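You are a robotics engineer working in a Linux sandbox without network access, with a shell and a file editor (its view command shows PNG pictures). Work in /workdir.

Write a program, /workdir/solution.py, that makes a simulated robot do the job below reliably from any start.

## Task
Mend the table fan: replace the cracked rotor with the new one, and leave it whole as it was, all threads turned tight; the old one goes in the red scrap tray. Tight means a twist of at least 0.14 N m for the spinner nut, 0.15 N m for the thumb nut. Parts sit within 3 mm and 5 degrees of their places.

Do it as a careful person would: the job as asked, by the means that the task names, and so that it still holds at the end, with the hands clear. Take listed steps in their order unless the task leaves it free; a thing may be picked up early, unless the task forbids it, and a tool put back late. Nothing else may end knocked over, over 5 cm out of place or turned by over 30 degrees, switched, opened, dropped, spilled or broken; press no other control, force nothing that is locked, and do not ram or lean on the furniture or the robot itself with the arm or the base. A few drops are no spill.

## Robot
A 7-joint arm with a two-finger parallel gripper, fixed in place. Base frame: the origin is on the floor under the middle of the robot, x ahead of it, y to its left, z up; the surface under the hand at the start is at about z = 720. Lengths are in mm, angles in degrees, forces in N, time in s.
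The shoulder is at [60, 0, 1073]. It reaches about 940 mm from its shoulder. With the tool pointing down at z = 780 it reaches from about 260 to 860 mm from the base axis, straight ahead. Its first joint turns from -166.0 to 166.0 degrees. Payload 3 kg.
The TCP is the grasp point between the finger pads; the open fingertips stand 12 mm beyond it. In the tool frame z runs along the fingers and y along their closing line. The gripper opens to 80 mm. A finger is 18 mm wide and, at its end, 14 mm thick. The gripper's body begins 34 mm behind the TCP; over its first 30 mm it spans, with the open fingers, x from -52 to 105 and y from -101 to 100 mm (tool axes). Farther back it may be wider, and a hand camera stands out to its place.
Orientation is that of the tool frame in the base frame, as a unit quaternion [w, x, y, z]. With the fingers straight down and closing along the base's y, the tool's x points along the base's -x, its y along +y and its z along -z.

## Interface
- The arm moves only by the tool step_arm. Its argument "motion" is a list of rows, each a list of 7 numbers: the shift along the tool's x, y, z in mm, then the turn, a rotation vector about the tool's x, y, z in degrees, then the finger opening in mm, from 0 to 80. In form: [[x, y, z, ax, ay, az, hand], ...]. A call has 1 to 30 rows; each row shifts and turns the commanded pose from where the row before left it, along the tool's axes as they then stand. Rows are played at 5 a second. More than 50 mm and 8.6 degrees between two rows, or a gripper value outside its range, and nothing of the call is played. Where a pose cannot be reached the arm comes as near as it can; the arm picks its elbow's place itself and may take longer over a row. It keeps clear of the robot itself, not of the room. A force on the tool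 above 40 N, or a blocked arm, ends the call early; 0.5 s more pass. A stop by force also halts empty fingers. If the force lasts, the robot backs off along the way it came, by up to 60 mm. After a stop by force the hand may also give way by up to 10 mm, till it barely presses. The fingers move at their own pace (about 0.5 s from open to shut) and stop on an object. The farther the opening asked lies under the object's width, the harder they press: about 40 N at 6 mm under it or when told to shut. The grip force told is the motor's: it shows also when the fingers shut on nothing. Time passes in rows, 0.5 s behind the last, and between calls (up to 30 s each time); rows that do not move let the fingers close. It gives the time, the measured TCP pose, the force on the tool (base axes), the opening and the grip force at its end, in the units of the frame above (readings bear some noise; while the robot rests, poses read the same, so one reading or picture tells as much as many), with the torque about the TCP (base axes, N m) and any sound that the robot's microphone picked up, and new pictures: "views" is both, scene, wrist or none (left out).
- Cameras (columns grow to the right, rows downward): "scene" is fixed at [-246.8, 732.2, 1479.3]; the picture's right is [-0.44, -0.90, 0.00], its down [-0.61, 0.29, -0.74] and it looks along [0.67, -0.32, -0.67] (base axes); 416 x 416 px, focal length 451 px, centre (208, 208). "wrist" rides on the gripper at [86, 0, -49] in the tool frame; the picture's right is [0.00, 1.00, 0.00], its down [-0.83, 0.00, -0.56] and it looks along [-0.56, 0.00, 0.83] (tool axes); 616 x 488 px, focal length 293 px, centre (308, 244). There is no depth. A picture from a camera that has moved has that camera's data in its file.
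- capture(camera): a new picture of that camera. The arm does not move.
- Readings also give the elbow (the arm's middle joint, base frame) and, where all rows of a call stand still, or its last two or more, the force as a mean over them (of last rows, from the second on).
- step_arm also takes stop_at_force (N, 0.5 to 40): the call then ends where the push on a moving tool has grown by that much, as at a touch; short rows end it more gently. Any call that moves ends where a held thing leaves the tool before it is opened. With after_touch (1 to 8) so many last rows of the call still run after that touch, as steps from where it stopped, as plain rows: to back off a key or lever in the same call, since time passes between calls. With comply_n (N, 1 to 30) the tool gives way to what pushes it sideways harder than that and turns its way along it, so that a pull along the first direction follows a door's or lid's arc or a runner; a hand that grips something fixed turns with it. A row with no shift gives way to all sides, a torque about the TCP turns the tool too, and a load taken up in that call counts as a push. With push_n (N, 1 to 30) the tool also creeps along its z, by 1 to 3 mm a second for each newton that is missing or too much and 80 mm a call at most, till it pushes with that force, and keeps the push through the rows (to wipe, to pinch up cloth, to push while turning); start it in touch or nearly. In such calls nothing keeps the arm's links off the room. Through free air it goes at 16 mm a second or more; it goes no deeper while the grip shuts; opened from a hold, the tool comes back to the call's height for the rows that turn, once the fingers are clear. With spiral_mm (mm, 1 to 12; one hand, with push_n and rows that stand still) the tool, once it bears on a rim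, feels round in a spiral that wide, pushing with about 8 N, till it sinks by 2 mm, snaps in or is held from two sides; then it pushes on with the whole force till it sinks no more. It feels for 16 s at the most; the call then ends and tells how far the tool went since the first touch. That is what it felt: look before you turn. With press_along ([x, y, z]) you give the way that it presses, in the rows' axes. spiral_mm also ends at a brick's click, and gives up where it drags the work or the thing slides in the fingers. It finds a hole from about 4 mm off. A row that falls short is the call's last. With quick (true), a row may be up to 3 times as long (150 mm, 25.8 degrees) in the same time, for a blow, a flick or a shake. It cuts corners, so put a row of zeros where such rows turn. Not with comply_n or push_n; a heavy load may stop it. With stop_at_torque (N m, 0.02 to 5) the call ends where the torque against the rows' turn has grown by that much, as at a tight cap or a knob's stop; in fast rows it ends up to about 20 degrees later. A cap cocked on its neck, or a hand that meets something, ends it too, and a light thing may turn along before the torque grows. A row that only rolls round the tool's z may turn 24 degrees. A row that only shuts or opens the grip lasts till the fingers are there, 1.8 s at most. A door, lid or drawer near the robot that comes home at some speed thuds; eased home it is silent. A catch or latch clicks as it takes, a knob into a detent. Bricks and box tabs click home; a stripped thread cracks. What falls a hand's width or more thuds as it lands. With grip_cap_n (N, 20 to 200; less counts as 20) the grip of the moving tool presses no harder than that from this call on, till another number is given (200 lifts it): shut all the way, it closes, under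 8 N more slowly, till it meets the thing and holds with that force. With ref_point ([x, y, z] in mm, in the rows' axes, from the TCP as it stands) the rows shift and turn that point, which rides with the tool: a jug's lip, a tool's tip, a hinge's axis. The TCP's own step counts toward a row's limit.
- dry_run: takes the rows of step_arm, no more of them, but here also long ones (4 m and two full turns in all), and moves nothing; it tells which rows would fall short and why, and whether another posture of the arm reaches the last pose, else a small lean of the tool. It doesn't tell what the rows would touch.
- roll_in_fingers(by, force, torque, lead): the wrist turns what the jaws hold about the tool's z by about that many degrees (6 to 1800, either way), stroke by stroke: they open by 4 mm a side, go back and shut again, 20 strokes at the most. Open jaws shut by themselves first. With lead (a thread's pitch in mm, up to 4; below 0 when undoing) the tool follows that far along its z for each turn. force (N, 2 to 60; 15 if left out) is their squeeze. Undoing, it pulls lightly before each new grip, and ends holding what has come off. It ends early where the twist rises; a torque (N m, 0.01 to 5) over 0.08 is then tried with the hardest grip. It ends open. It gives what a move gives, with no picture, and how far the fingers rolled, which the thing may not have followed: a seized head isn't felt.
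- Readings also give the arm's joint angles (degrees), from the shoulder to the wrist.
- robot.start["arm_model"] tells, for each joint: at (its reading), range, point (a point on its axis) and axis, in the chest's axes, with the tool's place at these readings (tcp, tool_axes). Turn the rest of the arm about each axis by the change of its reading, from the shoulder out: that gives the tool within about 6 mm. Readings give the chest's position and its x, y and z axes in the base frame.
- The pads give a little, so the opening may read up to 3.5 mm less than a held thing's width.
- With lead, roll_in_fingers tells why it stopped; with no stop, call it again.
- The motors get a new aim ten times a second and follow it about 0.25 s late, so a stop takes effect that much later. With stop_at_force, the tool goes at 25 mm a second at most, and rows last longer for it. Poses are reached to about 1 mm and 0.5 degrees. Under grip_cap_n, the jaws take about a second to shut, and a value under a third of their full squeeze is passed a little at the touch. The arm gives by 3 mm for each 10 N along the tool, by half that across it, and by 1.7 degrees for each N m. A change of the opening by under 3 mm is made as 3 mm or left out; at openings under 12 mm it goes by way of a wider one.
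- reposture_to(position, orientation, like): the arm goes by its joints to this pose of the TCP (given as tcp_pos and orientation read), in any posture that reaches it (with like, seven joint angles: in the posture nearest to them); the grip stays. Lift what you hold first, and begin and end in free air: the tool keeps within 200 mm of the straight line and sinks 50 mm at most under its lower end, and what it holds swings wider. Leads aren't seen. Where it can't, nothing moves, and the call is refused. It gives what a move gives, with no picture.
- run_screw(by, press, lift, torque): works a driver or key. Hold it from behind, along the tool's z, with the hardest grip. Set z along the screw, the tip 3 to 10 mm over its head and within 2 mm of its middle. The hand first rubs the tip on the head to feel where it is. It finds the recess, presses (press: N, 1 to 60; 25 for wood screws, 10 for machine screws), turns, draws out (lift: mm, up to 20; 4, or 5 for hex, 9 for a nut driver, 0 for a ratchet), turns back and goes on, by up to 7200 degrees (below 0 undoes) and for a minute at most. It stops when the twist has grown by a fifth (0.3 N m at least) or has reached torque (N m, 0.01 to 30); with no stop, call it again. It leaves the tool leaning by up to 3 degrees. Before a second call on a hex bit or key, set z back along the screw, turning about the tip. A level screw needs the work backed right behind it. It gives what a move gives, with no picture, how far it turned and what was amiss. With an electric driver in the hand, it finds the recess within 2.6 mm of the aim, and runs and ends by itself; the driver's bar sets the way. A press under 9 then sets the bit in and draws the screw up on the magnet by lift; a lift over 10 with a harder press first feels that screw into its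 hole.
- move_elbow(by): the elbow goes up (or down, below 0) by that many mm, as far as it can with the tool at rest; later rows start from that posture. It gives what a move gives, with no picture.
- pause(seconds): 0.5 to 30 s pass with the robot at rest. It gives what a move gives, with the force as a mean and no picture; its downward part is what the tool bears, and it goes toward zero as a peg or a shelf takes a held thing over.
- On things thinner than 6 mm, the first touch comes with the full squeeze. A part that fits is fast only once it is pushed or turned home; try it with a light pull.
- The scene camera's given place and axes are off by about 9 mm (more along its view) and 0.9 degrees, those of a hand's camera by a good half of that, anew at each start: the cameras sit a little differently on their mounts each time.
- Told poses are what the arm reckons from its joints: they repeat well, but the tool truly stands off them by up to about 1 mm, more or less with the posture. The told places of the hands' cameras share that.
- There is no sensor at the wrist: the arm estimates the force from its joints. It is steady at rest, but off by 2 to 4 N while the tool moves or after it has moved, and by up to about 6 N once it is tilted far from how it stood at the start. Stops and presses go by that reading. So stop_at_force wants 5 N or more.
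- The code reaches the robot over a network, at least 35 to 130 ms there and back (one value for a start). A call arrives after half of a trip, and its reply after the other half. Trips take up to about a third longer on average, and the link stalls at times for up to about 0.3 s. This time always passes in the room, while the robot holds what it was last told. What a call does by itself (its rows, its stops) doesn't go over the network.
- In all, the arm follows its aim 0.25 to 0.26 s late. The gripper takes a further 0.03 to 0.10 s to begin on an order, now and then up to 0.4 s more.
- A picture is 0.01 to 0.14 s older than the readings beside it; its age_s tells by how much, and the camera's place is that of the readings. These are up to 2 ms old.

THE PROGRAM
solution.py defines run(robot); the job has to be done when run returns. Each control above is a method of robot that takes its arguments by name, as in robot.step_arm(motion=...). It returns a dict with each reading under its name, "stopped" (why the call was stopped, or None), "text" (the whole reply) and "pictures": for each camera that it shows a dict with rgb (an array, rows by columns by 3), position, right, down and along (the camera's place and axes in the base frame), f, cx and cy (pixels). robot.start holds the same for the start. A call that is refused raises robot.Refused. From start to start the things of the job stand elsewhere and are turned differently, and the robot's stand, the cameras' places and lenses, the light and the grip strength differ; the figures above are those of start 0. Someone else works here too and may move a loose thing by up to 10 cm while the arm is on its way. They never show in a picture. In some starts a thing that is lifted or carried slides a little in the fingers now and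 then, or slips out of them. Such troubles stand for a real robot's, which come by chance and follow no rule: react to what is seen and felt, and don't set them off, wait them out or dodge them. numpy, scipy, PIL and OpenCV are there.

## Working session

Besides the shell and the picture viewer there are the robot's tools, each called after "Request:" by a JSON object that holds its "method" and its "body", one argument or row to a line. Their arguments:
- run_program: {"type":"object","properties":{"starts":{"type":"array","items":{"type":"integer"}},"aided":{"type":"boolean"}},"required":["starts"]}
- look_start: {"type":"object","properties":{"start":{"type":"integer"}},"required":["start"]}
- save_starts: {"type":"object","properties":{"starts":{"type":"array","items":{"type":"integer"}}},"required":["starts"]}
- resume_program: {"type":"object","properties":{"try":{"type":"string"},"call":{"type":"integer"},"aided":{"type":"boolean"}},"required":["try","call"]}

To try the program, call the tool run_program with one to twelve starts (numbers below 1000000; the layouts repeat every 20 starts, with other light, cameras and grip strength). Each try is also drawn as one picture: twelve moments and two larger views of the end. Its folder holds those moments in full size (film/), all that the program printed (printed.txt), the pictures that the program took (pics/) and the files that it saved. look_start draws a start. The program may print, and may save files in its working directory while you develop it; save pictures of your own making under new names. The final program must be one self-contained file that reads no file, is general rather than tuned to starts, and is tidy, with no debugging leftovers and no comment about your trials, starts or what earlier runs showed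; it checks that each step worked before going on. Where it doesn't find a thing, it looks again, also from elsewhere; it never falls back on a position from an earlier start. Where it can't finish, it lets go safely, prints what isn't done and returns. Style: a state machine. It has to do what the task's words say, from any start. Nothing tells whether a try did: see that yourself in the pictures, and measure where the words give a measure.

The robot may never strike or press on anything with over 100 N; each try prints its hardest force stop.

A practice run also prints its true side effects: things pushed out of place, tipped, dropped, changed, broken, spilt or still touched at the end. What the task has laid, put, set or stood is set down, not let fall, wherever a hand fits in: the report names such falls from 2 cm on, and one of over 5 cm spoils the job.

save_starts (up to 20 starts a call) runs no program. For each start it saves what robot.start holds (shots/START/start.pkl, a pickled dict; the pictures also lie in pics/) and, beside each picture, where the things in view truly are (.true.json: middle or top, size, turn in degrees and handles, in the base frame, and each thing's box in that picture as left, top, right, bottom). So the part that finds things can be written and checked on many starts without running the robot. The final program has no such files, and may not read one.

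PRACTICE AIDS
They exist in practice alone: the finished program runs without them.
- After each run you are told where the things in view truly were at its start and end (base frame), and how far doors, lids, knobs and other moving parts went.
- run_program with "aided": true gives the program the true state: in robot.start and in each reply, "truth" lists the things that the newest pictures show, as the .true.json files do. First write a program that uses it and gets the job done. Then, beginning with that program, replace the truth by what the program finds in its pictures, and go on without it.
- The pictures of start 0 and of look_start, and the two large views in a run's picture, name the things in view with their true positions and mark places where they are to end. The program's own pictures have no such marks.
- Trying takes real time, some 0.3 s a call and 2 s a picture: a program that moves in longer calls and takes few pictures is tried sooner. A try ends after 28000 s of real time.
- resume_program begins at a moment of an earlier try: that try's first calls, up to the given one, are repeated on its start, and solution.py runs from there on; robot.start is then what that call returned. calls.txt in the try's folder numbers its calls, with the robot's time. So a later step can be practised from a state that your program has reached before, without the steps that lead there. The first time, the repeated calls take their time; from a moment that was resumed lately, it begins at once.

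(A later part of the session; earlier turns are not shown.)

```bash
cd /workdir && cat src/d_job.py
```

```text
# ----------------------------------------------------------------------- job

class Place(Enum):
    FAN = auto()        # in its seat; tight, if it has a thread
    THREAD = auto()     # somewhere along its thread
    LOOSE = auto()      # on the fan, free to be lifted
    HAND = auto()
    TABLE = auto()
    ASTRAY = auto()     # a small part on the table, but perhaps toppled or in a cramped place
    ASKEW = auto()      # a wide part at a slant, on other things or in a cramped place
    TRAY = auto()
    UNKNOWN = auto()


class State(Enum):
    SURVEY = auto()
    CHOOSE = auto()
    UNSCREW = auto()
    PICK_UP = auto()
    SET_DOWN = auto()
    PUT_ON = auto()
    SCREW_ON = auto()
    TIGHTEN = auto()
    BACK_OFF = auto()
    FIND_FAN = auto()
    FIND_TRAY = auto()
    SEARCH = auto()
    RESCUE = auto()
    INSPECT = auto()
    GIVE_UP = auto()
    DONE = auto()


@dataclass(frozen=True)
class Thread:
    pitch: float
    travel: float       # from the seat up to where the part rests free
    stroke: float       # the widest roll that the fingers have room for
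    strokes: int        # between two looks
    grip: float         # the TCP's height over the seat that such a roll needs
    tight: float        # N m

    @property
    def lead(self):
        """The way along the thread in one stroke."""
        return self.pitch * self.stroke / 360


@dataclass(eq=False)
class Part:
    name: str
    look: Look
    seat: np.ndarray    # its pose on the fan
    entry: float        # height over the seat where it is clear of its stud or shaft
    radius: float
    width: float        # between the fingers
    grip: float         # the TCP's height over its underside
    thread: Optional[Thread] = None
    place: Place = Place.FAN
    pose: Optional[np.ndarray] = None
    hand_yaw: float = 45.0
    rescues: int = 0
    barred: list = field(default_factory=list)      # poses that the hand could not take at it


NUT_THREAD = Thread(pitch=1.0, travel=6.0, stroke=96, strokes=3, grip=22.5, tight=0.15)
SPINNER_THREAD = Thread(pitch=1.25, travel=7.4, stroke=240, strokes=1, grip=17.0, tight=0.14)
EYELET_PRINT = 125 * radial(np.array([-5, 5, 115, 125, 235, 245.0]))
CALIBRATION_VIEWS = ((0, 0, 145, -110), (20, 60, 120, -40), (20, -60, 120, 30), (0, 0, 85, 120), (70, 50, 70, 40))
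SLIDES = [raised(ORIGIN, -slide) for slide in (0, 5)]      # how a part may shift in the fingers
SWINGS = [np.array([0, 0, 0, 0, swing, 0.0]) for swing in range(-24, 25, 6)]
CLEARANCE = 15.0        # over the tallest thing below, for fast moves
SEARCH_HEIGHT = 300.0   # over the table; clear of all that stands on it
LEAST_ROOM = -5.0       # round the hand; its told outline is generous
LEANS = (-28, 46)       # how far the hand can lean back and forward with its fingertips at the table
TIGHTENING_TWIST = 0.3  # N m
MOST_SETBACKS = 6       # for one errand


class Job:
    """A state machine that works through the errands (part, where it is to go)."""

    def __init__(self, robot):
        self.arm = Arm(robot)
        self.nuts = [Part("thumb nut", NUT_LOOK, upright(STUD_CIRCLE * radial(angle), NUT_SEAT, angle),
                          9, 11, 21, 16, NUT_THREAD) for angle in (120.0, 240.0, 0.0)]
        self.grille = Part("grille", GRILLE_LOOK, ORIGIN, 13, 115, 42, 38)
        self.spinner = Part("spinner nut", SPINNER_LOOK, raised(ORIGIN, -9), 11, 16, 31, 17, SPINNER_THREAD)
        self.old_rotor = Part("cracked rotor", OLD_ROTOR_LOOK, raised(ORIGIN, -47), 49, 88, 42, 38)
        self.new_rotor = Part("new rotor", NEW_ROTOR_LOOK, raised(ORIGIN, -47), 49, 88, 42, 38, place=Place.TABLE)
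        self.parts = [*self.nuts, self.grille, self.spinner, self.old_rotor, self.new_rotor]
        self.errands = ([(part, Place.TABLE) for part in (*self.nuts, self.grille, self.spinner)]
                        + [(self.old_rotor, Place.TRAY)]
                        + [(part, Place.FAN) for part in (self.new_rotor, self.spinner, self.grille, *self.nuts)])
        self.fan = self.tray = self.table = self.held = None
        self.rim_z = TABLE_Z + RIM_HEIGHT
        self.blocked = []
        self.fan_lost = self.tray_lost = False
        self.errands_left = len(self.errands)
        self.setbacks = 0
        self.trouble = None

    def run(self):
        state = State.SURVEY
        while state is not State.DONE:
            try:
                state = getattr(self, state.name.lower())()
            except (Trouble, self.arm.robot.Refused) as trouble:
                print(f"Setback: {trouble}.")
                self.setbacks, self.trouble = self.setbacks + 1, trouble
                if isinstance(trouble, Slipped):
                    self.part.place, self.part.pose = Place.UNKNOWN, compose(self.arm.pose, self.held)
                state = State.BACK_OFF if self.setbacks <= MOST_SETBACKS else State.GIVE_UP

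    # ------------------------------------------------------------- geometry

    @property
    def part(self):
        return self.errands[0][0]

    @property
    def table_z(self):
        return self.rim_z - RIM_HEIGHT

    @property
    def cruise_z(self):
        """The TCP's height at which the fingers and what they hold clear the fan."""
        below = -self.held[2] + 4 if self.arm.carried_width else 14
        return self.rim_z + FAN_TOP + CLEARANCE + below

    @property
    def low_z(self):
        """The TCP's height at which the held part clears what lies on the table, even if it sags."""
        return self.table_z + LOW_THINGS + CLEARANCE + self.part.radius / 6 - self.held[2]

    def seat(self, part, rise=0.0):
        pose = compose(self.fan, part.seat)
        return upright(pose, pose[2] + rise, pose[5])

    def yaw_on_fan(self, part):
        """The hand's yaw at a part's seat. At a nut the fingers close along the rim."""
        seat = self.seat(part)
        if part in self.nuts:
            return nearest(seat[5], mid_roll(seat), 180)
        if part is self.grille:
            return nearest(seat[5] - (self.held[5] if part.place is Place.HAND else 60), mid_roll(seat), 120)
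        return mid_roll(seat)

    def hand_for(self, goal, yaw):
        """The hand's pose, at this yaw, that brings the held part to the goal."""
        return compose(np.r_[goal[:5], yaw + self.held[5]], invert(self.held))

    def mark_table(self, apart_from):
        discs = [(part.pose, part.radius) for part in self.parts
                 if part.place in (Place.TABLE, Place.ASTRAY) and part is not apart_from]
        self.table.mark(self.fan, self.tray, discs + self.blocked)
        return discs + self.blocked

    def yaw_on_table(self, part):
        if apart(part.pose, SHOULDER) > EASY_REACH + 25:
            return bearing(part.pose)
        return self.table.hand_yaw(part.pose, part.hand_yaw)

    def cramped(self, part):
        """Whether the upright hand lacks room at a part on the table."""
        self.mark_table(part)
        hand = leaning(upright(part.pose, part.pose[2] + part.grip, self.yaw_on_table(part)))
        return bool(part.barred) or self.table.room_round(hand) < LEAST_ROOM

    def room_at(self, part, hand):
        fingers = least_under(self.table.to_any, hand, FINGER_PRINT) + 15 if part.thread else np.inf
        return min(self.table.room_round(hand), fingers)

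    def way_in(self, part, grip_pose):
        """The yaw and lean at which the hand has most room at a part, away from poses that it could not take."""
        def merit(way):
            hand = grip_pose(*way)
            room = self.room_at(part, hand)
            barred = sum(np.linalg.norm((hand - pose)[3:]) < 30 for pose in part.barred)
            return min(room, 15) + 3 * min(room, 0) - 12 * barred - abs(way[0] - middle) / 30 - abs(way[1]) / 3

        middle = mid_roll(part.pose)
        ways = [(yaw, lean) for yaw in middle + np.arange(-150, 151, 10) for lean in np.linspace(-1, 1, 5) * LEANS[0]]
        ways = [way for way in ways if self.room_at(part, grip_pose(*way)) > LEAST_ROOM]
        if not ways:
            raise Trouble(f"the hand has no room at the {part.name}")
        return max(ways, key=merit)

    # --------------------------------------------------------------- carrying

    def carry(self, target):
        """Take the held part to a pose gently: low over the table, and slowly where it has to be high."""
        self.mark_table(self.part)
        way = np.linspace(self.arm.pose, target, 41)
        tall = np.flatnonzero([not self.table.open_at(pose, self.part.radius) for pose in way])
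        legs = [(way[0], self.low_z, 30), (target, self.low_z, 20)]
        if len(tall):
            up, down = way[max(tall[0] - 1, 0)], way[min(tall[-1] + 1, len(way) - 1)]
            before = [legs[0], (up, self.low_z, 20)] if tall[0] > 0 else []
            after = [(down, self.low_z, 30), legs[1]] if tall[-1] < len(way) - 1 else []
            legs = before + [(up, self.cruise_z, 30), (down, self.cruise_z, 12)] + after
        for pose, z, step in legs + [(target, target[2], 30)]:
            pose = raised(pose, z - pose[2])
            if np.linalg.norm(pose - self.arm.pose) > 3:
                self.arm.go(pose, step)

    # --------------------------------------------------------------- looking

    def look_out(self, direction):
        """A wide view of the table."""
        self.arm.travel(upright(SHOULDER + 420 * radial(direction)[:2], TABLE_Z + 430, direction), 0)
        return self.arm.look()

    def look_down_on(self, place, z):
        """A view of a place from the robot's side of it."""
        reach = np.clip(apart(place, SHOULDER) - 30, 340, EASY_REACH - 60)
        over = SHOULDER + reach * radial(bearing(place))[:2]
        self.arm.travel(upright(over, z, bearing(place)), self.cruise_z)
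        return self.look()

    def look(self):
        """A view in which the held part's place in the fingers is measured anew."""
        view = self.arm.look()
        if not self.arm.carried_width:
            return view
        part = self.part
        spread = (0.4, 0.2, 4, 0, 0, 0) if part.thread else (3, 1, 4, 3, 3, 5)
        for slips in (SLIDES,) if part.thread else (SLIDES, SWINGS):
            guesses = [compose(slip, self.held) for slip in slips]
            pose, share = best(fit(view, part.look.outline, g, spread, view.hand, (16, 8, 4, 2)) for g in guesses)
            if share > 0.5:
                self.held = pose
                break
        for hull in ROTOR_HULLS if part.look.period else ():
            view.mask(compose(view.hand, self.held), hull)
        return view

    def follow_fan(self):
        """A view in which the fan's pose is measured anew. An open fan shows its yaw only from well above."""
        if self.grille.place in (Place.LOOSE, Place.UNKNOWN):
            return self.look()
        closed, veiled = self.grille.place is Place.FAN, self.grille.place is Place.HAND
        above = self.arm.pose[2] > self.rim_z + FAN_TOP + CLEARANCE
        spread = (3, 3, 0.7, 0.25, 0.25, 2 if closed or (above and not veiled) else 0)
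        for _ in range(3):
            view = self.look()
            pose, share = fit(view, grille_outline if closed else housing_outline,
                              upright(self.fan, self.rim_z, self.fan[5]), spread)
            if share > (0.33 if veiled else 0.45):
                self.fan = pose
                return view
        self.fan_lost = True
        raise Trouble("the fan is not seen where it was")

    def follow(self, part):
        """A view in which a part is measured that stands near where it was."""
        spread = (4, 4, 0.4, 0, 0, 0 if part.thread else 3)
        for _ in range(2):
            view = self.look()
            pose, share = fit(view, part.look.outline, part.pose, spread, reaches=(12, 6, 3, 2))
            if share > 0.5:
                part.pose = pose
                return view
        part.place = Place.UNKNOWN
        raise Trouble(f"the {part.name} is not seen where it was")

    def rise_on_thread(self, part):
        """How far a threaded part stands over its seat. A nut's shift along the rim is a turn of the fan."""
        for _ in range(2):
            view, seat = self.follow_fan(), self.seat(part)
            if part is self.spinner:
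                seat[5] = view.hand[5]
            pose, share = best(fit(view, part.look.outline, raised(ORIGIN, rise), (0.25, 2, 4, 0, 0, 0), seat)
                               for rise in (0, 3, 6))
            if share > 0.45:
                if part in self.nuts:
                    self.fan[5] += np.degrees(pose[1] / STUD_CIRCLE)
                return pose[2]
            self.arm.rise(self.cruise_z)
        part.place, part.pose = Place.UNKNOWN, self.seat(part)
        raise Trouble(f"the {part.name} is not seen on its thread")

    def find_stud(self, nut, view):
        """Move a nut's seat to its stud, on which the grille has some play."""
        seat = np.r_[self.seat(nut)[:5], view.hand[5]]
        pose, share = fit(view, stud_outline, ORIGIN, (1.5, 1.5, 0, 0, 0, 0), seat, (5, 3, 2))
        if share > 0.6:
            nut.seat[:2] = relative(self.fan, compose(seat, 0.6 * pose))[:2]

    def seek(self, look, near, z, span):
        """The pose of a thing near a place, looking from two heights."""
        for height in (60, 180):
            found = find(self.look_down_on(near, self.cruise_z + height), look, near, z, span)
            if found:
                return found[0]
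        raise Trouble("a thing is not seen anywhere near its place")

    # ---------------------------------------------------------------- threads

    def hover(self, part, yaw, opening):
        """Bring the open fingers over a part on the fan."""
        self.arm.rise(self.cruise_z)
        self.arm.opening = opening
        self.arm.travel(upright(self.seat(part), self.cruise_z, yaw), self.cruise_z)
        view = self.follow_fan()
        self.arm.travel(upright(self.seat(part), self.cruise_z, yaw), self.cruise_z)
        return view

    def straddle(self, part, height, turned):
        """Put the open fingers to either side of a threaded part.

        A small offset is left as it is: each grip draws the loose fan to the
        fingers' middle, and chasing it would walk the fan across the table.
        """
        yaw = self.yaw_on_fan(part) + turned
        if apart(self.arm.pose, self.seat(part)) > 5 or self.arm.pose[2] > self.seat(part, 45)[2]:
            self.hover(part, yaw, part.width + 8)
        target = upright(self.seat(part), self.seat(part, height)[2], yaw)
        for _ in range(2):
            off = target - self.arm.pose
            if np.hypot(*off[:2]) < 1.5:
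                off[:2] = 0
            if np.linalg.norm(off[:3]) < 1.2 and abs(off[5]) < 4:
                break
            if not self.arm.feel(self.arm.pose + off, 5, 10):
                raise Trouble(f"the fingers met something beside the {part.name}")

    def spin(self, part, way, rise):
        """A few light, quick strokes: on for way 1, off for -1. Tells whether they ran freely."""
< truncated lines 332-620 >
...   part.place = Place.UNKNOWN
            raise Trouble(f"the {part.name} is caught on something")
        if goal is Place.FAN or (goal is Place.TRAY and tilt_of(self.held) > 8):
            self.errands.insert(0, (part, Place.TABLE))
        if low:
            self.lift_from_table(part)
        arm.rise(self.cruise_z + part.radius * np.sin(np.radians(tilt_of(part.pose))))
        lifted = compose(arm.pose, self.held)
        arm.go(self.hand_for(upright(lifted, lifted[2]), arm.pose[5]))

    def lift_from_table(self, part):
        """Draw a part out from under the fan's lugs, if it lies that near."""
        lacking = FAN_RADIUS + part.radius + 5 - apart(part.pose, self.fan)
        if lacking > 0:
            away = lacking * unit((part.pose - self.fan)[:2])
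            self.arm.feel(self.arm.pose + np.r_[away, 35, 0, 0, 0], 5, 10)
        self.arm.rise(self.low_z)

    def lift_off(self, part):
        """Lift a part off its stud or shaft; put it back if the fan would come along."""
        arm, start = self.arm, self.arm.pose
        free = arm.feel(raised(start, 5), 1.5, 7)
        if free and part.thread:
            outline = grille_outline if part in self.nuts else housing_outline
            fan, share = fit(arm.look(), outline, self.fan, (4, 4, 5, 2, 2, 2), reaches=(12, 6, 3, 2))
            free = share > 0.55 and compose(fan, part.seat)[2] < self.seat(part, 2.5)[2]
        if free and arm.feel(raised(start, part.entry + 6), 5, 10):
            arm.rise(self.cruise_z)
            return
        arm.feel(start)
        arm.grip(part.width + 8)
        part.place = Place.THREAD if part.thread else Place.FAN
        raise Trouble(f"the {part.name} does not come off")

    def set_down(self):
        """Stand the held part on the table or in the tray."""
        (part, goal), arm = self.errands[0], self.arm
        spot, yaw = self.spot_in_tray() if goal is Place.TRAY else self.spot_on_table(part)
        self.carry(self.hand_for(raised(spot, 55), yaw))
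        view = self.look()
        if goal is Place.TRAY and fit(view, tray_outline, self.tray, (2, 2, 0.5, 0, 0, 1))[1] < 0.6:
            self.tray_lost = True
            raise Trouble("the tray is not seen where it was")
        arm.feel(self.hand_for(raised(spot, 7), yaw), 5, 8)
        for _ in range(2):
            arm.feel(self.hand_for(raised(spot, -5), yaw), 1.5)
            self.look()
            pose = compose(arm.pose, self.held)
            if pose[2] < spot[2] + 3 + part.radius * np.radians(tilt_of(spot)):
                break
        else:
            self.blocked.append((spot, 20))
            raise Trouble(f"the {part.name} met something on its way down")
        arm.grip(part.width + 14)
        part.place, part.hand_yaw = goal, yaw
        part.pose = upright(pose, spot[2], pose[5])
        arm.rise(spot[2] + 90)
        self.follow(part)
        return State.CHOOSE

    def spot_on_table(self, part):
        discs = self.mark_table(part)
        if part in self.nuts and self.grille.place is Place.FAN:
            kept_free = self.table.spot(self.grille.radius, self.fan), self.grille.radius
            self.table.mark(self.fan, self.tray, discs + [kept_free])
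        spot = upright(self.table.spot(part.radius, self.seat(part)), self.table_z)
        low_print = points_of(self.held, EYELET_PRINT) if part is self.grille else FINGER_PRINT
        return spot, self.table.hand_yaw(spot, self.arm.pose[5], low_print)

    def spot_in_tray(self):
        inward = np.clip(apart(self.tray, SHOULDER) - EASY_REACH, 0, 8) * radial(bearing(self.tray))
        spot = upright(self.tray[:3] - inward, self.table_z + TRAY_FLOOR)
        self.table.mark(self.fan, self.tray, [])
        return leaning(spot), self.table.hand_yaw(spot, bearing(spot))

    def put_on(self):
        """Lower the held part over its studs or shaft."""
        def aim(rise):
            turned = part.thread.stroke / 2 if part.thread else 0
            return self.hand_for(self.seat(part, rise), self.yaw_on_fan(part) + turned)

        def gap():
            self.look()
            return compose(arm.pose, self.held)[2] - self.seat(part, rest)[2]

        def start_over(reason):
            self.errands.insert(0, (part, Place.TABLE))
            raise Trouble(f"the {part.name} {reason}")

        part, arm = self.part, self.arm
        rest = part.thread.travel if part.thread else 0
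        high = self.cruise_z + self.held[2] - self.seat(part)[2]
        self.carry(aim(high))
        view = self.follow_fan()
        if tilt_of(self.held) > 5:
            start_over("sits askew in the fingers")
        if part in self.nuts:
            self.find_stud(part, view)
        arm.travel(aim(high), self.cruise_z)
        above = part.entry + (12 if part is self.grille else 6)
        if not arm.feel(aim(above), 5, 8):
            raise Trouble(f"the {part.name} met something over the fan")
        for _ in range(6):
            (self.look if part in self.nuts else self.follow_fan)()
            off = aim(above) - arm.pose
            if np.hypot(*off[:2]) < 0.35 and (part is not self.grille or abs(off[5]) < 0.2):
                break
            arm.feel(aim(above))
        arm.feel(aim(rest - 2), 1.5 if part.thread else 2, 6)
        if gap() > 1.3:
            arm.feel(aim(rest - 2), 1.5, 6)
            if gap() > 1.3:
                arm.play(still(0) * 2, push_n=6, spiral_mm=3)
                arm.feel(raised(arm.pose, -2 - max(gap(), 0)), 2, 6)
                if gap() > 1.5:
                    start_over("does not go down")
        if part.thread:
            return State.SCREW_ON
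        arm.grip(part.width + 16)
        part.place, part.pose = Place.UNKNOWN, compose(arm.pose, self.held)
        arm.rise(self.cruise_z)
        if not self.locate_on_fan(part) or part.place is not Place.FAN:
            start_over("is not in its seat")
        return State.CHOOSE

    def screw_on(self):
        part, thread = self.part, self.part.thread
        if part.place is not Place.HAND:
            self.straddle(part, thread.travel + part.grip + 2, thread.stroke / 2)
        rises = [thread.travel if part.place is Place.HAND else self.rise_on_thread(part)]
        while True:
            free = self.spin(part, 1, rises[-1])
            rises.append(self.rise_on_thread(part))
            if rises[-1] < (0.4 if free else 1.2) or max(rises[-3:]) < 1.2:
                return State.TIGHTEN
            if len(rises) > 5 and rises[-1] > rises[-6] - 0.8:
                part.place = Place.LOOSE if rises[-1] > thread.travel - 1 else Place.THREAD
                raise Trouble(f"the {part.name} does not go down its thread")

    def tighten(self):
        """Wrench a part till two of three strokes show its twist, with a margin for the reading's noise."""
        part, twists = self.part, []
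        for _ in range(20):
            twists.append(self.wrench(part, 1))
            seated = self.rise_on_thread(part) < 1.5
            if seated and sum(twist > part.thread.tight + 0.1 for twist in twists[-3:]) > 1:
                print(f"A {part.name} is in its seat, turned tight with {sorted(twists[-3:])[-2]:.2f} N m.")
                part.place = Place.FAN
                return State.CHOOSE
        raise Trouble(f"the {part.name} does not come tight")

    def back_off(self):
        """Let go of what is not carried, and go up."""
        arm = self.arm
        if not arm.carried_width and arm.opening < arm.width + 2 and self.errands:
            arm.grip(self.part.width + 8)
        if arm.pose[2] < self.cruise_z - 3:
            arm.feel(raised(arm.pose, min(25, self.cruise_z - arm.pose[2])), 5, 15)
            arm.rise(self.cruise_z)
        return State.CHOOSE

    def find_fan(self):
        look = GRILLE_LOOK if self.grille.place is Place.FAN else HOUSING_LOOK
        fan = self.seek(look, self.fan, self.rim_z, 130)
        self.fan, self.fan_lost = np.r_[fan[:5], nearest(fan[5], self.fan[5], 120)], False
        return State.CHOOSE

    def find_tray(self):
        self.tray, self.tray_lost = self.seek(TRAY_LOOK, self.tray, self.table_z, 130), False
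        return State.CHOOSE

    def locate_on_fan(self, part):
        """Look whether a part lies on or over its seat, and note how."""
        view, seat = self.follow_fan(), self.seat(part)
        if part.thread:
            spread, tries = (1, 1, 3, 0, 0, 0), [raised(seat, rise) for rise in (0, 3, 6)]
            fits = [fit(view, part.look.outline, pose, spread) for pose in tries]
        else:
            tries = [rough for rise in (0, part.entry) for rough in scan(view, part.look, seat, seat[2] + rise, 10)[:1]]
            fits = [refine(view, part.look, rough, loose=8) for rough in tries]
            fits.append(fit(view, part.look.outline, np.r_[seat[:5], part.pose[5]], (2, 2, 4, 2, 2, 2)))
        pose, share = best(fits)
        if share < 0.6 or apart(pose, seat) > 12:
            return False
        seated = (apart(pose, seat) < 2.5 and abs(pose[2] - seat[2]) < 1.8 and tilt_of(pose) < 1.5
                  and (part is not self.grille or abs(wrap(pose[5] - seat[5], 120)) < 3))
        part.pose = pose
        part.place = Place.THREAD if part.thread else Place.FAN if seated else Place.LOOSE
        return True

    def search(self):
        """Look for a part that is not where it was: over its seat, then all over the table."""
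        part = self.part
        self.arm.opening = 60.0
        if apart(part.pose, self.seat(part)) < 40:
            z = self.cruise_z + (0 if part.thread else 30)
            self.arm.travel(upright(self.seat(part), z, self.yaw_on_fan(part)), z)
            if self.locate_on_fan(part):
                return State.CHOOSE
        self.mark_table(part)
        locate = self.locate_small if part.thread else self.locate_wide
        if not any(locate(part, near) for near in self.table.lookouts(part.pose)):
            raise Trouble(f"the {part.name} is not in sight")
        return State.CHOOSE

    def views_from_aside(self, pose):
        return [self.look_down_on(pose[:3] + aside * radial(bearing(pose) + 90), self.table_z + SEARCH_HEIGHT)
                for aside in (90, -90, 0)]

    def locate_small(self, part, near):
        """Look for a nut round a place. A find has to keep its place when it is seen from aside."""
        view = self.look_down_on(near, self.table_z + SEARCH_HEIGHT)
        view.mask(self.fan, FAN_HULL)
        for rough in filter(self.table.vacant, scan(view, part.look, near, self.table_z, 180)):
            pose, share = refine(view, part.look, rough)
            if share > 0.75 and right_colour(view, part.look, pose):
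                again = [refine(other, part.look, pose) for other in self.views_from_aside(pose)]
                if sum(share > 0.65 and apart(seen, pose) < 4 for seen, share in again) > 1:
                    part.place, part.pose = Place.ASTRAY, pose
                    return True
        return False

    def locate_wide(self, part, near):
        """Look for the grille or a rotor round a place, and note how it lies."""
        view, look = self.look_down_on(near, self.table_z + SEARCH_HEIGHT), part.look
        roughs = scan(view, look, near, self.table_z, 180) + scan_askew(view, look, near, self.table_z, 150)
        fits = [refine(view, look, rough, loose=30) for rough in roughs]
        poses = [pose for pose, share in fits if share > 0.55 and right_colour(view, look, pose)]
        if not poses:
            return False
        pose = max(poses, key=lambda each: evidence(view, look.outline, each))
        pose, share = fit([view] + self.views_from_aside(pose), look.outline, pose, (5, 5, 8, 4, 4, 3))
        if share < 0.6:
            return False
        pose[5] = nearest(pose[5], part.pose[5], look.period or 120)
        floor = self.table_z + TRAY_FLOOR * (abs(relative(self.tray, pose)[:2]).max() < TRAY_SIDE / 2)
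        level = tilt_of(pose) < 0.8 and abs(pose[2] - floor) < 2.5
        part.place, part.pose = (Place.TABLE, upright(pose, floor, pose[5])) if level else (Place.ASKEW, pose)
        return True

    def rescue(self):
        """Bring a stray nut to an open spot: out of a cramped place, or a quarter turn nearer to upright."""
        def grip_pose(yaw, lean):
            return self.stooped(part.pose, yaw, lean)

        part, arm = self.part, self.arm
        arm.opening = part.width + 18
        tilt = None if self.cramped(part) else self.examine(part)
        if tilt == 0:
            part.place = Place.TABLE
            return State.CHOOSE
        self.count_rescue(part)
        yaw, lean = arm.pose[5] if tilt == 180 else self.table.roomier_yaw(part.pose, part.pose[5]), 0
        if tilt is None or self.room_at(part, grip_pose(yaw, lean)) < LEAST_ROOM:
            tilt, (yaw, lean) = None, self.way_in(part, grip_pose)
        leans = LEANS if abs(wrap(yaw - part.pose[5])) < 90 else LEANS[::-1]
        spot = upright(self.table.spot(95, self.fan, to_lean=True), self.table_z)
        part.place = Place.UNKNOWN
        self.stoop(grip_pose(yaw, lean))
        self.close_on(part, 3.5 if tilt else 14)
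        self.straighten()
        self.stoop(self.stooped(spot, self.table.roomier_yaw(spot, bearing(spot) + 90, LEAN_PRINT), lean))
        part.pose = spot
        arm.grip(part.width + 12)
        if tilt:
            self.tip_up(part, leans)
        self.straighten()
        return State.SEARCH

    def inspect(self):
        """A last look at the closed fan, with the hand clear of it."""
        self.arm.rise(self.cruise_z)
        self.arm.opening = 80.0
        self.arm.travel(upright(self.fan, self.rim_z + 170, bearing(self.fan)), self.cruise_z)
        if support(self.follow_fan(), seated_nuts_outline, self.fan) < 0.4:
            raise Trouble("the thumb nuts are not seen in their seats")
        print("The fan has its new rotor and is closed tight; the cracked rotor lies in the tray.")
        return State.DONE

    def give_up(self):
        """Set down what is held, leave the hand clear, and tell what is left."""
        reason, left = self.trouble, list(self.errands)
        for step in (self.back_off, self.put_aside, self.let_go, self.back_off):
            with suppress(Trouble, self.arm.robot.Refused):
                step()
        print(f"Stopped, because {reason}. Not done:")
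        for part, goal in left:
            print(f"- the {part.name} is still to go to the {goal.name.lower()}")
        return State.DONE

    def put_aside(self):
        if self.arm.carried_width:
            self.errands[0] = self.part, Place.TABLE
            self.set_down()

    def let_go(self):
        """Lower what is still held till it bears on something, and open."""
        if self.arm.carried_width:
            self.arm.feel(raised(self.arm.pose, self.table_z + FINGER_TIP - self.arm.pose[2]), 2, 8)
            self.arm.grip(self.part.width + 14)


def run(robot):
    Job(robot).run()
```

```bash
cd /workdir && sed -n 328,625p src/d_job.py
```

```text
                raise Trouble(f"the fingers met something beside the {part.name}")

    def spin(self, part, way, rise):
        """A few light, quick strokes: on for way 1, off for -1. Tells whether they ran freely."""
        thread, shut, wide = part.thread, part.width - 6, part.width + 8
        angle = way * thread.stroke
        if part.place is not Place.HAND:
            self.straddle(part, max(thread.grip + rise / 3, part.grip + rise), angle / 2)
        self.arm.carried_width, part.place = None, Place.THREAD
        stroke = still(shut) + roll(angle, shut, way * thread.lead) + still(wide) + roll(-angle, wide)
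        free = self.arm.play(stroke * thread.strokes, **({"stop_at_torque": 0.25} if way > 0 else {}))
        if not free:
            self.arm.grip(wide)
        return free

    def wrench(self, part, way):
        """One short, slow stroke with a deep, hard grip.

        Gives the twist at its end, which is what the wrist's reading loses as the
        fingers open. A stop lets the twist go, so a short roll takes it up again.
        """
        self.straddle(part, part.grip + 2, way * 22)
        self.close_on(part)
        part.place = Place.THREAD
        limit = TIGHTENING_TWIST if way > 0 else 2 * TIGHTENING_TWIST
        self.arm.play(roll(way * 40, 0, step=4), stop_at_torque=limit)
        if "torque" in (self.arm.stopped or ""):
            self.arm.play(roll(way * 9, 0, step=3))
        loaded = self.arm.twist
        self.arm.grip(part.width + 8)
        twist = way * (loaded - self.arm.twist)
        self.straddle(part, part.thread.grip, 0)
        return twist

    # ------------------------------------------------------------ stray parts

    def stooped(self, place, yaw, lean):
        """The hand's pose with its fingertips at the table, leaning about their closing line."""
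        return np.r_[place[:2], self.table_z + 17, lean * radial(yaw + 90)[:2], yaw]

    def ease_to(self, *poses):
        for pose in poses:
            self.arm.feel(pose, 5, 12)
            if np.linalg.norm(self.arm.pose - pose) > 5:
                self.part.barred.append(pose)
                raise Trouble(f"the hand is stopped on its way to the {self.part.name}")

    def stoop(self, pose):
        """Come down to a low pose along the fingers."""
        behind = compose(pose, raised(ORIGIN, 110))
        self.arm.travel(upright(behind, self.cruise_z, pose[5]), self.cruise_z)
        self.ease_to(behind, compose(pose, raised(ORIGIN, 6)))
        self.arm.feel(pose, 1.5)

    def straighten(self):
        self.arm.feel(compose(self.arm.pose, raised(ORIGIN, 110)), 5, 12)
        self.arm.go(upright(self.arm.pose, self.cruise_z, self.arm.pose[5]))

    def close_on(self, part, play=3.5):
        self.arm.grip(0)
        if abs(self.arm.width - part.width) > play:
            raise Trouble(f"the fingers did not close on the {part.name}")
        part.barred.clear()

    def count_rescue(self, part):
        part.rescues += 1
        if part.rescues > MOST_SETBACKS:
            raise Trouble(f"the {part.name} does not come to stand free and upright")

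    def examine(self, part):
        """Measure a stray part from close by, from two sides; gives its tilt."""
        views = []
        for rolled in (-45, 45):
            yaw = self.table.hand_yaw(part.pose, mid_roll(part.pose) + rolled)
            self.arm.travel(upright(part.pose, self.cruise_z, yaw), self.cruise_z)
            self.ease_to(upright(part.pose, self.table_z + 65, yaw))
            views.append(self.look())
        pose, share, tilt = attitude(views, part.look, upright(part.pose, self.table_z))
        if share < 0.7:
            part.place = Place.UNKNOWN
            raise Trouble(f"the {part.name} is not seen where it was")
        part.pose = pose
        return tilt

    def tip_up(self, part, leans):
        """Take the part between the fingertips at one lean, and set it down at the other."""
        yaw = self.arm.pose[5]
        place = self.arm.pose[:3] + 4 * np.sign(leans[0]) * radial(yaw)
        first, last = (self.stooped(place, yaw, lean) for lean in leans)
        self.ease_to(first)
        self.close_on(part)
        self.ease_to(raised(first, 14), raised(last, 14))
        self.arm.feel(raised(last, -1), 1.5)
        self.arm.grip(part.width + 12)

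    # ----------------------------------------------------------------- states

    def survey(self):
        """Find the fan, calibrate the camera on it, and map the table."""
        first = bearing(self.arm.pose)
        way = 1 if first < 45 else -1
        for offset in (0, 40, -40, 80, -80):
            direction = first + way * offset
            fan = self.closed_fan_in(self.look_out(direction), SHOULDER + 580 * radial(direction)[:2], 280)
            if fan is not None:
                break
        else:
            raise Trouble("the fan is not in sight")
        views = self.calibrate_on(fan)
        self.arm.rise(self.rim_z + 145)
        wide = []
        for offsets in ((32, 0, -32), (-60, -16, 16, 60)):
            wide += [self.look_out(bearing(self.fan) + offset) for offset in offsets]
            self.tray, self.new_rotor.pose = (self.clearest(wide, look) for look in (TRAY_LOOK, NEW_ROTOR_LOOK))
            if self.tray is not None and self.new_rotor.pose is not None:
                break
        else:
            raise Trouble("the tray or the new rotor is not in sight")
        self.table = Table(views + wide, self.fan, self.tray, self.new_rotor.pose)
        self.setbacks = 0
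        return State.CHOOSE

    def closed_fan_in(self, view, near, span):
        """The closed fan's pose, or None. To a camera off its place the fan seems higher or lower."""
        for off in (0, 7, -7, 14, -14, 21, -21):
            found = find(view, GRILLE_LOOK, near, self.rim_z + off, span, loose=8, studs=seated_nuts_outline)
            if found:
                return found[0]
        return None

    def calibrate_on(self, fan):
        views, grilles = [], []
        for ahead, aside, height, rolled in CALIBRATION_VIEWS:
            yaw = mid_roll(fan) + rolled
            self.arm.go(upright(fan[:3] + turn(yaw) @ [ahead, aside, 0], self.rim_z + height, yaw))
            view = self.arm.look()
            seen = self.closed_fan_in(view, fan, 40)
            if seen is None:
                continue
            seen[5] = nearest(seen[5], fan[5] if views else bearing(fan), 15 if len(views) > 1 else 120)
            views.append(view)
            self.arm.mount, fan, error = calibrate(views, grilles + [seen])
            grilles = [fit(v, grille_outline, fan, (10, 10, 6, 2, 2, 2), reaches=(4, 2))[0] for v in views]
        if len(views) < 4 or error > 0.6 or support(views[0], seated_nuts_outline, fan) < 0.4:
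            self.arm.mount = ORIGIN
            raise Trouble("the views of the fan do not agree")
        self.fan, self.rim_z = fan, fan[2]
        return views

    def clearest(self, views, look):
        """The pose of a thing on the table, from the view that shows most of it, or None."""
        found = [(view, pose) for view in views for pose in find(view, look, self.fan, self.table_z, 480, 0.7)]
        return max(found, key=lambda f: evidence(f[0], look.outline, f[1]))[1] if found else None

    def choose(self):
        """The next step, from where the errand's part is now."""
        if self.table is None:
            return State.SURVEY
        if self.errands and self.errands[0][1] is (Place.TABLE if self.part.place is Place.ASTRAY else self.part.place):
            self.errands.pop(0)
        if len(self.errands) < self.errands_left:
            self.errands_left, self.setbacks = len(self.errands), 0
        if self.fan_lost or self.tray_lost:
            if not self.arm.carried_width or self.part.thread:
                return State.FIND_FAN if self.fan_lost else State.FIND_TRAY
            if self.errands[0][1] is not Place.TABLE:       # a wide part in the hand blocks the view
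                self.errands.insert(0, (self.part, Place.TABLE))
        if not self.errands:
            return State.INSPECT
        part, goal = self.errands[0]
        if part.place is Place.UNKNOWN:
            return State.SEARCH
        if part.place is Place.ASTRAY:
            return State.RESCUE
        if part.place is Place.HAND:
            return State.PUT_ON if goal is Place.FAN else State.SET_DOWN
        if part.thread and part.place in (Place.FAN, Place.THREAD):
            return State.SCREW_ON if goal is Place.FAN else State.UNSCREW
        return State.PICK_UP

    def unscrew(self):
        """Undo a nut till it rises no more, the spinner up to its last stroke."""
        part, thread = self.part, self.part.thread
        if part.place is Place.FAN:
            self.wrench(part, -1)
        else:
            self.straddle(part, thread.travel + part.grip + 2, 0)
        rises = [self.rise_on_thread(part)]
        while len(rises) < 2 or not thread.travel - 1.5 < rises[-1] < rises[-2] + 0.3:
            if part is self.spinner and rises[-1] > thread.travel - 0.5:
                break
            if len(rises) > 4 and rises[-1] < rises[-5] + 0.8:
                part.place = Place.FAN if rises[-1] < 1 else Place.THREAD
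                raise Trouble(f"the {part.name} does not come up")
            self.spin(part, -1, rises[-1])
            rises.append(self.rise_on_thread(part))
        part.place, part.pose = Place.LOOSE, self.seat(part, thread.travel)
        return State.PICK_UP

    def pick_up(self):
        part, arm = self.part, self.arm
        if part.place is Place.TABLE and self.cramped(part):
            part.place = Place.ASTRAY if part.thread else Place.ASKEW
            return State.CHOOSE
        if part.place is Place.TABLE:
            reach, lift = self.reach_onto_table, self.lift_from_table
        elif part.place is Place.ASKEW:
            reach, lift = self.reach_along_axis, self.lift_and_level
        else:
            reach, lift = self.reach_onto_thread if part.thread else self.reach_onto_fan, self.lift_off
        reach(part)
        self.close_on(part)
        guess = relative(arm.pose, part.pose) * [1, 0, 1, 1, 1, 1]
        spread = (0.8, 0.3, 0.5, 0, 0, 0) if part.thread else (3, 1, 3, 2, 2, 3)
        view = arm.look()
        pose, share = fit(view, part.look.outline, guess, spread, view.hand, (12, 6, 3, 2))
        self.held = pose if share > 0.45 else guess
        arm.carried_width, part.place = arm.width, Place.HAND
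        lift(part)
        self.look()
        return State.CHOOSE

    def reach_onto_thread(self, part):
        """A free spinner may topple, so it is not let go after its last stroke."""
        thread = part.thread
        if part is self.spinner:
            self.straddle(part, thread.travel + part.grip, -thread.stroke / 2)
            self.arm.play(still(0) + roll(-thread.stroke, 0, -thread.lead), stop_at_torque=0.25)
            part.pose = self.seat(part, thread.travel + thread.lead)
        else:
            self.straddle(part, thread.travel + part.grip, 0)
            part.pose = self.seat(part, thread.travel)

    def reach_onto_fan(self, part):
        view = self.hover(part, self.yaw_on_fan(part), part.width + 16)
        if part.place is Place.FAN:
            part.pose = self.seat(part)
        if part.look.period:
            found = find(view, part.look, part.pose, part.pose[2], 10, loose=3)
            if not found:
                raise Trouble(f"the {part.name} is not seen on the shaft")
            part.pose = found[0]
        if not self.arm.feel(upright(part.pose, part.pose[2] + part.grip, self.arm.pose[5]), 5, 10):
            raise Trouble(f"the fingers met something beside the {part.name}")
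        self.follow(part)

    def reach_onto_table(self, part):
        def grip_pose(height):
            return leaning(upright(part.pose, part.pose[2] + height, yaw))

        arm = self.arm
        if part is self.grille:
            self.find_fan()     # the held grille will hide the studs
        yaw = self.yaw_on_table(part)
        arm.rise(self.cruise_z)
        arm.opening = part.width + 18
        arm.travel(grip_pose(self.cruise_z - part.pose[2]), self.cruise_z)
        views = [self.follow(part)]
        arm.go(grip_pose(70))
        views.append(self.follow(part))
        self.ease_to(grip_pose(part.grip))
        views.append(self.follow(part))
        part.pose, _ = fit(views, part.look.outline, part.pose, (3, 3, 1, 0, 0, 0), reaches=(3,))
        if apart(grip_pose(part.grip), arm.pose) > 1.2:
            arm.feel(grip_pose(part.grip), 5, 10)

    def reach_along_axis(self, part):
        """Come to a wide part along its axis, or leaning off it where something is in the way."""
        def grip_pose(yaw, lean, behind=0):
            on_axis = compose(part.pose, upright(ORIGIN, part.grip, yaw - part.pose[5]))
            return compose(compose(on_axis, np.array([0, 0, 0, 0, lean, 0])), raised(ORIGIN, behind))

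        self.count_rescue(part)
        yaw, lean = self.way_in(part, grip_pose)
        self.arm.opening = part.width + 18
        self.arm.travel(upright(grip_pose(yaw, lean, 90), self.table_z + SEARCH_HEIGHT, yaw), 0)
        part.place, views = Place.UNKNOWN, []
        for behind in (90, 35, 0):
            self.ease_to(grip_pose(yaw, lean, behind))
            views.append(self.look())
            part.pose, share = fit(views, part.look.outline, part.pose, (3, 3, 3, 2, 2, 2))
            if share < 0.5:
                raise Trouble(f"the {part.name} is not seen where it was")
        self.ease_to(grip_pose(yaw, lean))

    def lift_and_level(self, part):
        """Lift a part that lay askew. If it is to go on the fan, or sits askew, it is first set on the table."""
        arm, goal = self.arm, self.errands[0][1]
        low = part.pose[2] < self.table_z + 50
        arm.go(raised(arm.pose, 3))     # ends any push that came with the grip
        if not arm.feel(raised(arm.pose, 15 if low else 60), 5, 12):
            arm.grip(part.width + 18)
            part.place = Place.UNKNOWN
            raise Trouble(f"the {part.name} is caught on something")
        if goal is Place.FAN or (goal is Place.TRAY and tilt_of(self.held) > 8):
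            self.errands.insert(0, (part, Place.TABLE))
        if low:
            self.lift_from_table(part)
```

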